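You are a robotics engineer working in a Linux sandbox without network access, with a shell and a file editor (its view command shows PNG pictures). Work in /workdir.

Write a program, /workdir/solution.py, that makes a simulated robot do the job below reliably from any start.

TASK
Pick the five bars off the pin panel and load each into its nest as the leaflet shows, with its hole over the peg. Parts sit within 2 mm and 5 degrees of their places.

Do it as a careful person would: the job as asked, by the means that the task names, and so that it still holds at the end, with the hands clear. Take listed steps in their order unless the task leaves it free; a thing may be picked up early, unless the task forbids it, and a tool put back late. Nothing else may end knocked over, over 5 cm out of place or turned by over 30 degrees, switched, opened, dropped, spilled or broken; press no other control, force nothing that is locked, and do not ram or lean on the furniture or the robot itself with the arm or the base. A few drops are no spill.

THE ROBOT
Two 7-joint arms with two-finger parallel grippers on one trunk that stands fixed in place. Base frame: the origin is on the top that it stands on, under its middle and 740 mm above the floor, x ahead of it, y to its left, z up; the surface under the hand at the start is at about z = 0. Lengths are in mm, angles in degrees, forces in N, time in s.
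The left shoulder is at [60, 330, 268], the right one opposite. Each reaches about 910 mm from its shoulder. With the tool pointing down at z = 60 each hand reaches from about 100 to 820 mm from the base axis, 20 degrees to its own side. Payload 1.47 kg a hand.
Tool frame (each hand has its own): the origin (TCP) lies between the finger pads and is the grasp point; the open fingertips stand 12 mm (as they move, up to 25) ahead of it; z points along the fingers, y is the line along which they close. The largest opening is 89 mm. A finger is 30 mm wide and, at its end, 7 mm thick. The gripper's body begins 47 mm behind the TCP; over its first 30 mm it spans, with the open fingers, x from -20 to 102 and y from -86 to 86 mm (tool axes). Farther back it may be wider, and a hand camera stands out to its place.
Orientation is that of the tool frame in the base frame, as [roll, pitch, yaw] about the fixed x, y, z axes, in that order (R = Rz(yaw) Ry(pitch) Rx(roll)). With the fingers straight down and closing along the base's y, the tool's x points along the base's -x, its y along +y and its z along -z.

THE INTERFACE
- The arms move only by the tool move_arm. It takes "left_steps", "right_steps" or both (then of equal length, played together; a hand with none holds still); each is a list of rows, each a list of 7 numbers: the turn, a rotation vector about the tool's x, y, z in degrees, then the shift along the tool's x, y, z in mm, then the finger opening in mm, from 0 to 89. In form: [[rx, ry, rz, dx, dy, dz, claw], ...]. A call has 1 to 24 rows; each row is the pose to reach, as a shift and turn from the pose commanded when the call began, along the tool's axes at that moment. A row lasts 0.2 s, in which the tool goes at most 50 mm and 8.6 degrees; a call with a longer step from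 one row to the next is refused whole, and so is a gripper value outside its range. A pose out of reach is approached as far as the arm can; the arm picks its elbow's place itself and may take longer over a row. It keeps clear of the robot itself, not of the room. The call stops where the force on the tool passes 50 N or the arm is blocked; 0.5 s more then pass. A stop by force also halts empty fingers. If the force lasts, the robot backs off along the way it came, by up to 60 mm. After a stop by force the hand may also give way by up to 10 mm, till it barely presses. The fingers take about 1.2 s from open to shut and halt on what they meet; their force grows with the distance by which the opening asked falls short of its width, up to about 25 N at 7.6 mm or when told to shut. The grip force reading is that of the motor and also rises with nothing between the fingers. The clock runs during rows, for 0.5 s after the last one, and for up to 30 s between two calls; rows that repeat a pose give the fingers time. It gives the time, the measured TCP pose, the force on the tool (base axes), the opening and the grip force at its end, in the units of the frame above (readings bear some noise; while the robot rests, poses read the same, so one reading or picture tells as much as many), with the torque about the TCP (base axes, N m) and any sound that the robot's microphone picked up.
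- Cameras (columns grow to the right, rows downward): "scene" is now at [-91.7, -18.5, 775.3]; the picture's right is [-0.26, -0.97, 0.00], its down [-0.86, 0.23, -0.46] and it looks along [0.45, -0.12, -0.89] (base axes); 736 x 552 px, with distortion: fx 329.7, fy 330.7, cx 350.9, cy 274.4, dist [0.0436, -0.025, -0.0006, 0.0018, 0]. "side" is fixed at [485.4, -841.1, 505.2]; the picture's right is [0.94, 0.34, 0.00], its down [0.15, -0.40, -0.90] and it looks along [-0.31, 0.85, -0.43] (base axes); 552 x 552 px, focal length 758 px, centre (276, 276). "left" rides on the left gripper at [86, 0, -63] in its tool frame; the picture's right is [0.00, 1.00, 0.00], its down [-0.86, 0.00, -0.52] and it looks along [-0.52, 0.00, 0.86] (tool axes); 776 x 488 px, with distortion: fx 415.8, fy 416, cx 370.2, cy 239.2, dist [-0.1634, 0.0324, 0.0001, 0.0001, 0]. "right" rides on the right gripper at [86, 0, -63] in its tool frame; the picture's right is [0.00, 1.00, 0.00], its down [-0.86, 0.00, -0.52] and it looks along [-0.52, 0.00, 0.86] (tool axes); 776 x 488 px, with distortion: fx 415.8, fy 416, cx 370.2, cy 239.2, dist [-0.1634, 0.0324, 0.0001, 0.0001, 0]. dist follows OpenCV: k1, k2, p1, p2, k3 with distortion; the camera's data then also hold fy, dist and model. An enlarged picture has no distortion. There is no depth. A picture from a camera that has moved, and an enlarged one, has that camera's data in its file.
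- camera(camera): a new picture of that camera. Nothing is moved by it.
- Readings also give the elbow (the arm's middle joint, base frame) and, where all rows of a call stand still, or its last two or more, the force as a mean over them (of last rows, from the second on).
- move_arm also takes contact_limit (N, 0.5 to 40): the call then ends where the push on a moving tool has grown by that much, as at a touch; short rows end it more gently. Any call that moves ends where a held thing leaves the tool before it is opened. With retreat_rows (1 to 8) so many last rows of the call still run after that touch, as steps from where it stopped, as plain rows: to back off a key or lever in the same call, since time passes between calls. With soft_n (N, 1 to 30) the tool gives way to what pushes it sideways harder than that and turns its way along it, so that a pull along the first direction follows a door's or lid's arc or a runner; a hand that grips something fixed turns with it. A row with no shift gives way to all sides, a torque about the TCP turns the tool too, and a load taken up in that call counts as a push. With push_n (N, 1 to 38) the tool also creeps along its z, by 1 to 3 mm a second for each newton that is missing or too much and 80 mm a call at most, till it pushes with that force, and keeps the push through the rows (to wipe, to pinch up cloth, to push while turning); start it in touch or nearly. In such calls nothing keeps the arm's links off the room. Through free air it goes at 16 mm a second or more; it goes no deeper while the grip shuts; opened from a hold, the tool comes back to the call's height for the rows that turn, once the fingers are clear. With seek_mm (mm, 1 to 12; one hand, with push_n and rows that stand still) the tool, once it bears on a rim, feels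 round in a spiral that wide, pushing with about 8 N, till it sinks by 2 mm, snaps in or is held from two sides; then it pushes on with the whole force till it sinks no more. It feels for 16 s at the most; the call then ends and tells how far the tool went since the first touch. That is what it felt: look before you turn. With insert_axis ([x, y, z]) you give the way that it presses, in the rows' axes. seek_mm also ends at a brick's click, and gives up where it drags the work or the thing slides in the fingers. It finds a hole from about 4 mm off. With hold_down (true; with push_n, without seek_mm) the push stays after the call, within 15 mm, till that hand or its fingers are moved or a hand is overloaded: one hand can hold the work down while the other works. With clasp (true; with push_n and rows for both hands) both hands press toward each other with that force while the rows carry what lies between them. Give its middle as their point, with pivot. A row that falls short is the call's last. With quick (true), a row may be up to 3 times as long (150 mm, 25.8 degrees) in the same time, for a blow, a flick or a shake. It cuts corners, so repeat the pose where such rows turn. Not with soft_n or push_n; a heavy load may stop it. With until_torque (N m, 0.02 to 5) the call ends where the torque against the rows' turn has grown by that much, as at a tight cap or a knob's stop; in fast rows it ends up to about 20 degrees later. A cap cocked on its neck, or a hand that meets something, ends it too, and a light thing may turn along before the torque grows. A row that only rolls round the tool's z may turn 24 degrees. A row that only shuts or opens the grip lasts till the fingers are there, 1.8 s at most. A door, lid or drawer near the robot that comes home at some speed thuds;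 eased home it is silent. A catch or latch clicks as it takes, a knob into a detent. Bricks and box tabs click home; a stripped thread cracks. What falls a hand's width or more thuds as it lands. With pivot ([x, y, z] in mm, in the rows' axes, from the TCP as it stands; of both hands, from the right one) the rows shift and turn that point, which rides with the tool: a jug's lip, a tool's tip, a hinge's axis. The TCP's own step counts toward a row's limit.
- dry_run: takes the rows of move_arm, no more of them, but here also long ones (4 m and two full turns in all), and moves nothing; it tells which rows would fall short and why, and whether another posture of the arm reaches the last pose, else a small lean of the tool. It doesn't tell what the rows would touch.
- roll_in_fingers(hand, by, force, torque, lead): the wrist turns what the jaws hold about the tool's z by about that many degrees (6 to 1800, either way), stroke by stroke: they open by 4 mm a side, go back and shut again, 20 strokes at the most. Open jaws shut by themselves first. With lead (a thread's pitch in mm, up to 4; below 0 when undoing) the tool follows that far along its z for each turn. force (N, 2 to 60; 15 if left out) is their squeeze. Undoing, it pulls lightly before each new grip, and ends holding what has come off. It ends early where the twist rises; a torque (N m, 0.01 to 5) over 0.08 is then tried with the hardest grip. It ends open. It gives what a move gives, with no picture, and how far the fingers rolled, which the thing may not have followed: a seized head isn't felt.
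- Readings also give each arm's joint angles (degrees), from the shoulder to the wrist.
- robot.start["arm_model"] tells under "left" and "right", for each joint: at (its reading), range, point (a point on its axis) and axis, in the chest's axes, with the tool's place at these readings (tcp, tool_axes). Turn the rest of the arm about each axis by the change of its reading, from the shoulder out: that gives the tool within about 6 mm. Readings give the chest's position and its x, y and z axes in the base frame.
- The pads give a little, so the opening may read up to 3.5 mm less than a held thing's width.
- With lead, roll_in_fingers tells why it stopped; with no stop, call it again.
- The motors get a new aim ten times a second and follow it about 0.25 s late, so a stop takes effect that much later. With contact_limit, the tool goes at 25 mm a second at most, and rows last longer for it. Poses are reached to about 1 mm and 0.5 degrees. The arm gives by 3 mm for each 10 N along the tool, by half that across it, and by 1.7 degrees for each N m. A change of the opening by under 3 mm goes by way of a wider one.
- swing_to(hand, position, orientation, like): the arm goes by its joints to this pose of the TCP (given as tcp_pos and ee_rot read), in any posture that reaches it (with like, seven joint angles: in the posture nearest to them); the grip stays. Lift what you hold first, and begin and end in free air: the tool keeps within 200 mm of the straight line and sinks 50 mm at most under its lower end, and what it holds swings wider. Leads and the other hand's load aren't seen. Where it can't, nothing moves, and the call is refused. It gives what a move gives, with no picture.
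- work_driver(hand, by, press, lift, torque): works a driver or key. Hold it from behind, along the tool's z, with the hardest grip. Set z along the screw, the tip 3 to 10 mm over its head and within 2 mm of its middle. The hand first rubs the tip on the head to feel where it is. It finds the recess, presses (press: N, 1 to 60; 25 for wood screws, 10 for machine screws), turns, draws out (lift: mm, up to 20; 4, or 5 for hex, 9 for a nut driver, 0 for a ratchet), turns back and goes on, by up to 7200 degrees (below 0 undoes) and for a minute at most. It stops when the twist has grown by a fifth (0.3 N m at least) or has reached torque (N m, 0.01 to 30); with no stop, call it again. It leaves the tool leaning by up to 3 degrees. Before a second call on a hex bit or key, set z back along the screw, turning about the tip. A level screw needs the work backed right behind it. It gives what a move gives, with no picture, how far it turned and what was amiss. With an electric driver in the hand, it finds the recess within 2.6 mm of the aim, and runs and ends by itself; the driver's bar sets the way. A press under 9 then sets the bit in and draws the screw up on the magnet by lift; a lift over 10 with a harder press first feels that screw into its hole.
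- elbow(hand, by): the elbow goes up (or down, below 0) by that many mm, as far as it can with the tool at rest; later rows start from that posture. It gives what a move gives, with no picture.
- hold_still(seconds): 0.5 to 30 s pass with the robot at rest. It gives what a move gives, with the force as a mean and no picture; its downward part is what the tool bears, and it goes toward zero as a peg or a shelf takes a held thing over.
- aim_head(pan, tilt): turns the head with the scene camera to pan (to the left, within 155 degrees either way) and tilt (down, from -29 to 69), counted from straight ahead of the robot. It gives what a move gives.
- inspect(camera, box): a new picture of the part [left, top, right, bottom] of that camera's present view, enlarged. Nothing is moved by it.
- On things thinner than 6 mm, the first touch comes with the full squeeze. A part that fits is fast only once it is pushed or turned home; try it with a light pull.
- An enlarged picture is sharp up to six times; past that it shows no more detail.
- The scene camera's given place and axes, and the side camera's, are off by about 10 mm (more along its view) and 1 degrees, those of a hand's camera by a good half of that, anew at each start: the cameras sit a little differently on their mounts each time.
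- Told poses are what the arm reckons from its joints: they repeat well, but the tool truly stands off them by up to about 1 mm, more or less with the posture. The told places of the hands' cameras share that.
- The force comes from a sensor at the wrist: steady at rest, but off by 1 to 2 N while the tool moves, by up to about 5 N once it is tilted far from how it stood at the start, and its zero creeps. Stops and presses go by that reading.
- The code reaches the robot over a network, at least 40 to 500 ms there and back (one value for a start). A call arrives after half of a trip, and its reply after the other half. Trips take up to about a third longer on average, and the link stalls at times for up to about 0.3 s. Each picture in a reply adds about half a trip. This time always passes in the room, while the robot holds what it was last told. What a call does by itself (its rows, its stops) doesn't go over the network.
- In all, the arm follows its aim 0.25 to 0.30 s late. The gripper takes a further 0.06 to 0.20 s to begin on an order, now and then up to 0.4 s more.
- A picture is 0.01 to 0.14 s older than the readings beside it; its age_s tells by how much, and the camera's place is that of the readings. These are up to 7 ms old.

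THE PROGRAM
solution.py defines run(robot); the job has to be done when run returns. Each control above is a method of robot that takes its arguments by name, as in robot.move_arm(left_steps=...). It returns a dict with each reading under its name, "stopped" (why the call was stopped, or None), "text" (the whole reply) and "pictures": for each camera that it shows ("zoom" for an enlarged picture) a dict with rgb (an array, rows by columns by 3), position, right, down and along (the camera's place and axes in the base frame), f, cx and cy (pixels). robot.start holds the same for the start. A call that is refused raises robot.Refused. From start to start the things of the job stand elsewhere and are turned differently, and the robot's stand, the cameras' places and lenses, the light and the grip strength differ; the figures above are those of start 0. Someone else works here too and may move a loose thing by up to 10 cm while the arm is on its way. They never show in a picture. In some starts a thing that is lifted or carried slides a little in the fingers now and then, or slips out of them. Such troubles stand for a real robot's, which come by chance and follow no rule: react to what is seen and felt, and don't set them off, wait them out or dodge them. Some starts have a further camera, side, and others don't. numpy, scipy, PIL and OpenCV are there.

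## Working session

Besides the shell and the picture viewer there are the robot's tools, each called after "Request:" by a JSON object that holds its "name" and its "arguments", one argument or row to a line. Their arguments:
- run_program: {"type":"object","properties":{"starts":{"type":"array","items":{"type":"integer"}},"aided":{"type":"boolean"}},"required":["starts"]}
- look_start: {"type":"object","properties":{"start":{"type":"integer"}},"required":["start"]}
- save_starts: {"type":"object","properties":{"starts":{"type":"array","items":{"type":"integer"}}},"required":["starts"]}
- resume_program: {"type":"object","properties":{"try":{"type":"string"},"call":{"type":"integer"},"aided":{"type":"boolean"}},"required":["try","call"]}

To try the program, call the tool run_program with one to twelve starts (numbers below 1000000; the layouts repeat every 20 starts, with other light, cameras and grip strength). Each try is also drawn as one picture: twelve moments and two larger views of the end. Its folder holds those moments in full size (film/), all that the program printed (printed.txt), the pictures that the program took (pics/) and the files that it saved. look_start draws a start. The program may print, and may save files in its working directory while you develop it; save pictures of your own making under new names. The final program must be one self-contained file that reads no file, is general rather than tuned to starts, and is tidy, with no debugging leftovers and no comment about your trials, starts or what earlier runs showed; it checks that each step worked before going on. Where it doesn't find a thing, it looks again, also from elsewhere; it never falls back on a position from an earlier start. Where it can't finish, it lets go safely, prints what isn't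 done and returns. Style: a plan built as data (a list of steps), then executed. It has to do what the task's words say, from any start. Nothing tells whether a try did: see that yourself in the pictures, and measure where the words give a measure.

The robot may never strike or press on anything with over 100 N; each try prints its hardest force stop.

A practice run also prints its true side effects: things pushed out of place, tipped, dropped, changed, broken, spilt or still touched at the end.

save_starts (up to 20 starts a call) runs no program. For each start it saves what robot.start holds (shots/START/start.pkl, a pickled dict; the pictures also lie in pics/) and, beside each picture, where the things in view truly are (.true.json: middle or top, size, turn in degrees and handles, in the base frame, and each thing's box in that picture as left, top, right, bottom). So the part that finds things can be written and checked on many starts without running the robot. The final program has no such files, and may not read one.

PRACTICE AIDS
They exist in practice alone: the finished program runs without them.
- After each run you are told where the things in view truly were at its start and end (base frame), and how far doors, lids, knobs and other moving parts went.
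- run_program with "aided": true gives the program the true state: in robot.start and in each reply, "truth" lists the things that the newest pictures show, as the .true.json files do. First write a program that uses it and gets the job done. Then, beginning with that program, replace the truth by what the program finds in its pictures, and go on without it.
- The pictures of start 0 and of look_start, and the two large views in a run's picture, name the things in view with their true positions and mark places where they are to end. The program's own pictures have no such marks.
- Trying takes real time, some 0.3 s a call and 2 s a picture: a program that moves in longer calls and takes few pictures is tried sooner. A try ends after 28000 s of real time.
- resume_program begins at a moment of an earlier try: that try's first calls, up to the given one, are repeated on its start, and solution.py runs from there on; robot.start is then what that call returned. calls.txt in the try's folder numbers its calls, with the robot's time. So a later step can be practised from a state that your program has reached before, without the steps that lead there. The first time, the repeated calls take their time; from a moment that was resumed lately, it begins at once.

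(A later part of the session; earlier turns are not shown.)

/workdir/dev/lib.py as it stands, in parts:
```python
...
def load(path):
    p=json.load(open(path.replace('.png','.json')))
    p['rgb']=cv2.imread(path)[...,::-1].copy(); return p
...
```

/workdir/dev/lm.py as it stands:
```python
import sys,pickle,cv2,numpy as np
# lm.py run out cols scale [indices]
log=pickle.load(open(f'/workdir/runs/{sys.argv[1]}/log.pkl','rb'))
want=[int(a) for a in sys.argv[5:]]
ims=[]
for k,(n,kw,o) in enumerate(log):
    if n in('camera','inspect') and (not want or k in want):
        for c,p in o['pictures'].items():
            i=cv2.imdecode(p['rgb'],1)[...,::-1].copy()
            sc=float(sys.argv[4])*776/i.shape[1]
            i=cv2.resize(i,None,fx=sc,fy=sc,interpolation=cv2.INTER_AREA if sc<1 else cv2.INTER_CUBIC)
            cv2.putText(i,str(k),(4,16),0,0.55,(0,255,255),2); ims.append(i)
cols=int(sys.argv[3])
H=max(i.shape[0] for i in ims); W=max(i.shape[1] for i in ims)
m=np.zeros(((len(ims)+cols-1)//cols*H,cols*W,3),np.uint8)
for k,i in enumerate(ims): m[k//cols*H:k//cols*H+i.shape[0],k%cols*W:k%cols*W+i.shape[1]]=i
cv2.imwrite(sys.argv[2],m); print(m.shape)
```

```bash
cd /workdir && cat dev/kin.py; cat > dev/j.py <<'E'
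import sys,pickle,numpy as np
np.set_printoptions(precision=1,suppress=True,linewidth=200)
for r in sys.argv[1:]:
    log=pickle.load(open(f'/workdir/runs/{r}/log.pkl','rb'))
    print('==',r); nd=0
    for k,(n,kw,o) in enumerate(log):
        if isinstance(o,str): print(k,n,o); continue
        if n=='dry_run':
            nd+=1
            if nd<3 and 'every' not in o['text']: print(k,o['text'][:420])
        elif 'right_tcp_pos' in o and (n=='start' or 'right_steps' in kw or n=='swing_to'):
            nd=0; print(k,n,o['right_tcp_pos'],o['right_ee_rot'],o['right_joint angles'],o['right_elbow'])
E
python dev/j.py 008_start4 008_start9 008_start14 008_start2 008_start12; python - <<'E'
import pickle
for s in range(20):
    st=pickle.load(open(f'/workdir/shots/{s}/start.pkl','rb'))
    print(s,st['right_tcp_pos'],st['right_joint angles'],st['chest position'],st['left_joint angles'])
print(st['arm_model']['right'])
E
```

```text
import numpy as np, pickle
from scipy.spatial.transform import Rotation as Rot
from base import down
st=pickle.load(open('/workdir/shots/0/start.pkl','rb'))
def fk(m,q,chest=np.array([0,0,268.1])):
    R=np.eye(3);t=np.zeros(3);pts=[];axs=[]
    for p,a,d in zip(m['point'],m['axis'],np.radians(np.array(q)-m['at'])):
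        p=np.array(p);a=np.array(a);a=a/np.linalg.norm(a)
        pts.append(R@p+t+chest);axs.append(R@a)
        Ri=Rot.from_rotvec(a*d).as_matrix(); t=t+R@(p-Ri@p); R=R@Ri
    return R@m['tcp']+t+chest,R@np.array(m['tool_axes']).T,np.array(pts),np.array(axs)
def ik(m,p,R,q,it=100):
    q=np.array(q,float); lo,hi=np.array(m['range']).T
    for _ in range(it):
        P,RR,pts,axs=fk(m,q)
        e=np.r_[p-P,200*Rot.from_matrix(R@RR.T).as_rotvec()]
        if np.linalg.norm(e)<0.05: return q
        J=np.r_[np.cross(axs,P-pts).T,200*axs.T]
        dq=J.T@np.linalg.solve(J@J.T+100*np.eye(6),e); dq=np.degrees(dq); dq*=min(1,15/np.abs(dq).max())
        q=np.clip(q+dq,lo,hi)
    return None
if __name__=='__main__':
    m=st['arm_model']['right']; np.set_printoptions(precision=0,suppress=True,linewidth=150)
    print(fk(m,[42.9, -65.8, -21.2, 180.0, -21.5, 66.2, -137.0])[0])
    rng=np.random.default_rng(0); lo,hi=np.array(m['range']).T
    sols=[]
    for k in range(150):
        q=ik(m,np.array([205,-330,68.]),down(180),rng.uniform(lo,hi))
        if q is not None: sols.append(q)
    sols.sort(key=lambda q:q[0])
    for q in sols:
        _,_,pts,_=fk(m,q)
        if pts[3][2]>330 and q[1]<0: print(q,'elbow',pts[3],'wrist',pts[4],'margin',np.minimum(q-lo,hi-q).min().round())
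== 008_start4
0 start [379.0, -98.8, 328.0] [180.0, 0.0, 180.0] [47.8, -16.9, -10.2, 117.5, -3.0, 79.1, -141.3] [42.9, -363.0, 563.2]
4 move_arm [268.6, -36.9, 350.5] [-180.0, -7.9, 179.5] [52.9, -18.8, -2.0, 115.1, 5.5, 88.6, -128.8] [35.0, -366.9, 561.9]
8 move_arm [250.8, 70.1, 169.0] [-179.8, -18.2, 179.8] [55.4, 6.2, 2.0, 119.1, 16.5, 65.8, -130.7] [105.9, -259.9, 554.2]
11 move_arm [250.9, 69.8, 168.5] [180.0, -2.6, 25.6] [49.6, -2.3, 15.5, 130.3, -1.4, 49.9, 40.3] [75.0, -290.9, 563.0]
12 move_arm [185.1, 69.2, 178.8] [-179.8, 0.0, 0.1] [52.0, -6.8, 20.1, 132.6, 3.0, 53.7, 70.1] [53.9, -308.0, 565.0]
15 move_arm [215.7, -270.8, 176.7] [178.6, 10.8, 0.0] [36.6, -57.5, -16.6, 165.1, -10.0, 81.7, 31.0] [-107.9, -473.0, 468.1]
== 008_start9
0 start [436.4, -154.5, 294.3] [180.0, -0.1, -180.0] [83.1, -20.5, -50.2, 118.4, -16.1, 75.7, -141.0] [91.9, -404.9, 554.0]
4 move_arm [256.3, -40.0, 349.7] [-179.8, -8.0, -179.8] [88.7, -24.2, -29.0, 116.6, -4.5, 88.9, -117.7] [84.0, -408.9, 553.9]
8 move_arm [244.0, 76.8, 168.1] [179.9, -18.0, -179.8] [89.6, 7.6, -32.2, 118.8, 20.9, 66.3, -133.4] [89.1, -247.0, 552.9]
10 right hand would fall short: row 22, 23, 24 (row 22: joint 7 at its end (1 is at the shoulder); short by 0.0 mm and 65.0 degrees; another posture of the arm reaches the last pose)
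11 right hand would fall short: row 24 (row 24: joint 7 at its end (1 is at the shoulder); short by 0.0 mm and 56.0 degrees; another posture of the arm reaches the last pose)
== 008_start14
0 start [456.3, -452.6, 288.3] [-180.0, 0.0, 180.0] [-66.9, -17.8, 43.8, 119.7, 12.7, 73.7, 151.9] [71.9, -267.0, 558.9]
3 right hand would fall short: row 11, 12, 13, 14, 15, 16 (row 11: joint 7 at its end (1 is at the shoulder); short by 0.0 mm and 91.0 degrees; another posture of the arm reaches the last pose)
4 right hand would fall short: row 13, 14, 15, 16, 17, 18, 19, 20 (row 13: the arm would meet the robot's body; short by 4.0 mm and 96.0 degrees; another posture of the arm reaches the last pose)
16 move_arm [263.6, -288.5, 349.8] [179.9, -13.8, -179.8] [-50.3, -53.9, 32.5, 127.8, 20.1, 112.7, 153.4] [-52.9, -150.1, 476.0]
19 right hand would fall short: row 19, 20, 21, 22, 23, 24 (row 19: the arm would meet the robot's body; short by 42.0 mm and 10.0 degrees; another posture of the arm reaches the last pose)
20 right hand would fall short: row 8, 9, 10, 11, 12, 13, 14, 15, 16, 17, 18, 19, 20, 21, 22, 23, 24 (row 8: the arm would meet the robot's body; short by 5.0 mm and 3.0 degrees; another posture of the arm reaches the last pose)
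52 move_arm [160.5, -440.0, 153.1] [154.9, -19.4, -175.6] [-61.0, -32.3, 11.9, 158.1, 5.1, 85.2, 125.4] [15.2, -226.1, 543.0]
55 move_arm [160.8, -440.8, 153.5] [177.4, 11.3, -35.9] [-22.1, -62.4, -19.0, 170.2, -18.2, 83.2, 10.4] [-166.0, -257.1, 448.3]
56 move_arm [215.7, -381.4, 177.4] [-178.3, 12.8, 0.1] [0.0, -54.7, -13.9, 164.0, -11.2, 83.2, -4.1] [-150.0, -343.0, 478.9]
== 008_start2
0 start [345.9, -534.5, 344.0] [180.0, 0.0, 180.0] [-54.2, -25.5, 14.5, 121.5, 6.2, 83.3, 138.1] [24.1, -257.1, 554.1]
3 right hand would fall short: row 10, 11, 12, 13 (row 10: joint 1, 7 at its end (1 is at the shoulder); short by 0.0 mm and 59.0 degrees; another posture of the arm reaches the last pose)
4 right hand would fall short: row 11, 12, 13, 14, 15, 16 (row 11: the arm would meet the robot's body; short by 4.0 mm and 75.0 degrees; another posture of the arm reaches the last pose)
8 move_arm [283.7, -197.4, 350.1] [-179.6, -8.1, -134.1] [-31.3, -51.7, 37.2, 125.4, 22.3, 103.9, 131.4] [-98.1, -197.0, 481.9]
12 move_arm [200.0, -126.2, 167.9] [-179.7, -18.3, -134.5] [-21.4, -60.9, 62.4, 145.2, 40.8, 95.0, 144.3] [-150.0, -198.2, 432.0]
15 move_arm [200.2, -126.2, 168.3] [179.9, -0.4, 19.6] [24.8, -50.0, 29.7, 162.4, 24.4, 65.3, 14.8] [-128.0, -388.0, 491.0]
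16 move_arm [157.2, -168.7, 178.8] [179.3, 2.1, 45.0] [35.1, -63.8, 21.3, 167.2, 18.8, 77.9, -4.9] [-148.0, -453.1, 440.9]
19 move_arm [408.8, -405.4, 178.7] [-180.0, 6.0, 45.0] [7.3, -16.3, -16.1, 140.9, -10.8, 58.9, -47.0] [28.1, -349.0, 563.2]
== 008_start12
0 start [438.7, -466.9, 272.4] [179.9, 0.0, 179.9] [-76.5, -23.0, 48.9, 123.8, 18.1, 72.8, 144.5] [79.2, -240.0, 550.9]
3 right hand would fall short: row 11, 12, 13, 14, 15 (row 11: joint 7 at its end (1 is at the shoulder); short by 0.0 mm and 87.0 degrees; another posture of the arm reaches the last pose)
4 right hand would fall short: row 13, 14, 15, 16, 17, 18, 19, 20, 21, 24 (row 13: the arm would meet the robot's body; short by 4.0 mm and 93.0 degrees; another posture of the arm reaches the last pose)
16 move_arm [242.9, -267.9, 350.2] [-180.0, -13.7, 179.5] [-54.3, -61.7, 33.4, 128.5, 23.2, 118.3, 150.1] [-55.0, -120.0, 446.1]
19 right hand would fall short: row 11, 23, 24 (row 11: the arm would meet the robot's body; short by 0.0 mm and 4.0 degrees; another posture of the arm reaches the last pose)
20 right hand would fall short: row 13, 14, 15, 16, 17, 18, 19, 20, 21, 22, 23, 24 (row 13: the arm would meet the robot's body; short by 7.0 mm and 154.0 degrees; another posture of the arm reaches the last pose)
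48 move_arm [297.8, -29.5, 251.9] [-179.8, -30.2, 179.3] [-73.1, -70.5, 67.9, 105.4, 60.8, 134.7, 173.1] [28.1, -58.1, 384.1]
50 right hand would fall short: row 21, 22, 23, 24 (row 21: the arm would meet the robot's body; short by 13.0 mm and 166.0 degrees; another posture of the arm reaches the last pose)
51 right hand would fall short: row 24 (row 24: the arm would meet the robot's body; short by 2.0 mm and 188.0 degrees; another posture of the arm reaches the last pose)
0 [363.9, -144.9, 355.7] [58.4, -25.5, -20.7, 118.8, -8.8, 85.4, -139.8] [-0.1, 0.2, 268.1] [61.1, -31.8, -23.4, 120.7, -12.1, 89.0, -138.9]
1 [350.8, -533.8, 304.0] [-54.4, -25.3, 15.9, 127.8, 6.9, 76.7, 138.4] [0.2, 0.1, 268.2] [46.4, -4.9, 8.2, 99.5, 0.7, 85.5, -125.4]
2 [345.9, -534.5, 344.0] [-54.2, -25.5, 14.5, 121.5, 6.2, 83.3, 138.1] [-0.1, -0.0, 267.8] [29.9, 9.8, 11.4, 95.8, -2.0, 74.6, -138.3]
3 [399.2, -501.2, 334.8] [-60.8, -22.1, 27.6, 118.5, 10.2, 81.6, 143.7] [-0.0, -0.1, 268.0] [29.9, 9.3, 11.1, 88.3, -1.8, 82.6, -139.0]
4 [379.0, -98.8, 328.0] [47.8, -16.9, -10.2, 117.5, -3.0, 79.1, -141.3] [0.1, -0.0, 268.1] [82.0, -46.5, -44.9, 123.3, -31.0, 92.9, -134.1]
5 [362.8, -538.9, 367.0] [-54.2, -21.8, 15.3, 114.8, 5.8, 86.3, 139.7] [0.0, 0.3, 268.0] [48.1, 6.1, 2.1, 91.0, -0.2, 83.0, -129.9]
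6 [380.3, -357.0, 313.1] [-54.2, -40.4, 35.3, 130.3, 22.1, 84.9, 152.1] [0.0, -0.1, 268.1] [24.0, 6.9, 15.3, 97.6, -1.9, 75.7, -140.4]
7 [329.9, -504.6, 355.9] [-55.4, -31.7, 16.1, 123.7, 8.4, 87.0, 137.9] [-0.1, -0.1, 267.9] [34.0, 12.0, 8.9, 92.9, -1.9, 75.2, -136.9]
8 [379.6, -516.5, 322.3] [-63.6, -24.4, 26.9, 122.3, 11.0, 79.8, 139.3] [-0.0, 0.0, 268.0] [38.1, 4.2, 11.4, 99.2, -0.9, 76.8, -130.5]
9 [436.4, -154.5, 294.3] [83.1, -20.5, -50.2, 118.4, -16.1, 75.7, -141.0] [-0.1, 0.1, 267.8] [51.9, -34.2, -18.0, 124.8, -10.0, 88.0, -142.9]
10 [367.4, -281.2, 354.7] [72.6, -47.9, -38.8, 123.5, -27.9, 96.4, -139.2] [0.1, 0.1, 268.0] [36.3, -11.2, 2.6, 110.0, 0.5, 81.0, -141.3]
11 [376.7, -106.8, 347.7] [49.3, -18.0, -11.7, 115.2, -3.6, 82.4, -141.5] [0.1, 0.1, 268.2] [39.2, -15.9, -14.5, 123.0, -4.1, 72.6, -153.7]
12 [438.7, -466.9, 272.4] [-76.5, -23.0, 48.9, 123.8, 18.1, 72.8, 144.5] [0.1, 0.0, 268.0] [28.3, 10.2, 13.2, 82.9, -2.3, 87.2, -138.6]
13 [428.3, -476.5, 293.1] [-73.4, -23.3, 43.7, 122.1, 16.4, 75.7, 143.8] [0.1, -0.0, 268.1] [47.0, -4.2, 8.1, 98.8, 0.6, 85.4, -125.0]
14 [456.3, -452.6, 288.3] [-66.9, -17.8, 43.8, 119.7, 12.7, 73.7, 151.9] [-0.0, -0.0, 268.0] [32.5, -6.4, 9.2, 109.9, 1.0, 76.4, -138.5]
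15 [464.6, -177.7, 271.6] [102.4, -30.9, -68.0, 117.5, -29.3, 77.0, -135.2] [-0.1, 0.1, 267.9] [37.8, -21.7, -15.9, 124.8, -6.0, 76.3, -155.6]
16 [401.9, -416.1, 349.0] [-54.8, -29.3, 30.4, 120.1, 14.4, 85.8, 151.3] [0.0, -0.1, 268.1] [45.5, 4.4, 3.8, 95.2, -0.3, 80.3, -130.7]
17 [352.1, -400.9, 323.3] [-52.4, -40.6, 26.9, 131.7, 17.1, 86.0, 147.4] [-0.1, -0.1, 268.0] [32.5, -6.9, 8.9, 112.0, 1.2, 74.8, -138.9]
18 [405.3, -496.0, 308.9] [-62.0, -22.1, 30.3, 122.2, 11.2, 77.4, 144.0] [0.1, 0.1, 267.9] [44.8, 3.8, 4.0, 94.3, -0.3, 81.8, -131.2]
19 [367.1, -136.9, 331.0] [61.2, -25.0, -23.1, 122.0, -9.7, 81.2, -138.3] [0.1, -0.0, 268.0] [36.8, -23.5, -17.0, 133.0, -7.2, 69.8, -156.4]
{'at': [61.23, -24.99, -23.1, 122.03, -9.68, 81.25, -138.31], 'range': [[-175.0, 175.0], [-116.0, 118.0], [-175.0, 175.0], [-3.0, 181.0], [-175.0, 175.0], [-95.0, 178.0], [-175.0, 175.0]], 'point': [[60.0, -330.0, 0.0], [60.0, -330.0, 0.0], [0.4, -438.5, 265.6], [39.5, -410.1, 286.0], [310.1, -187.5, 309.7], [310.1, -187.5, 309.7], [367.0, -137.0, 212.8]], 'axis': [[0.0, 0.0, 1.0], [-0.8766, 0.4813, 0.0], [-0.2033, -0.3704, 0.9064], [-0.6352, 0.7544, 0.1657], [0.7395, 0.6559, -0.1513], [-0.6636, 0.7481, -0.0005], [0.0011, 0.0002, -1.0]], 'slides': [False, False, False, False, False, False, False], 'tcp': [367.2, -137.0, 63.0], 'tool_axes': [[-1.0, 0.0019, -0.0011], [0.0019, 1.0, 0.0002], [0.0011, 0.0002, -1.0]]}
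```

```bash
cd /workdir && python dev/lm.py 008_start1 dev/a.png 2 0.9; python dev/lm.py 008_start3 dev/b.png 2 0.9;  python dev/lm.py 008_start4 dev/c.png 2 0.9
```

```text
(1317, 1396, 3)
(1756, 1396, 3)
(1317, 1396, 3)
```

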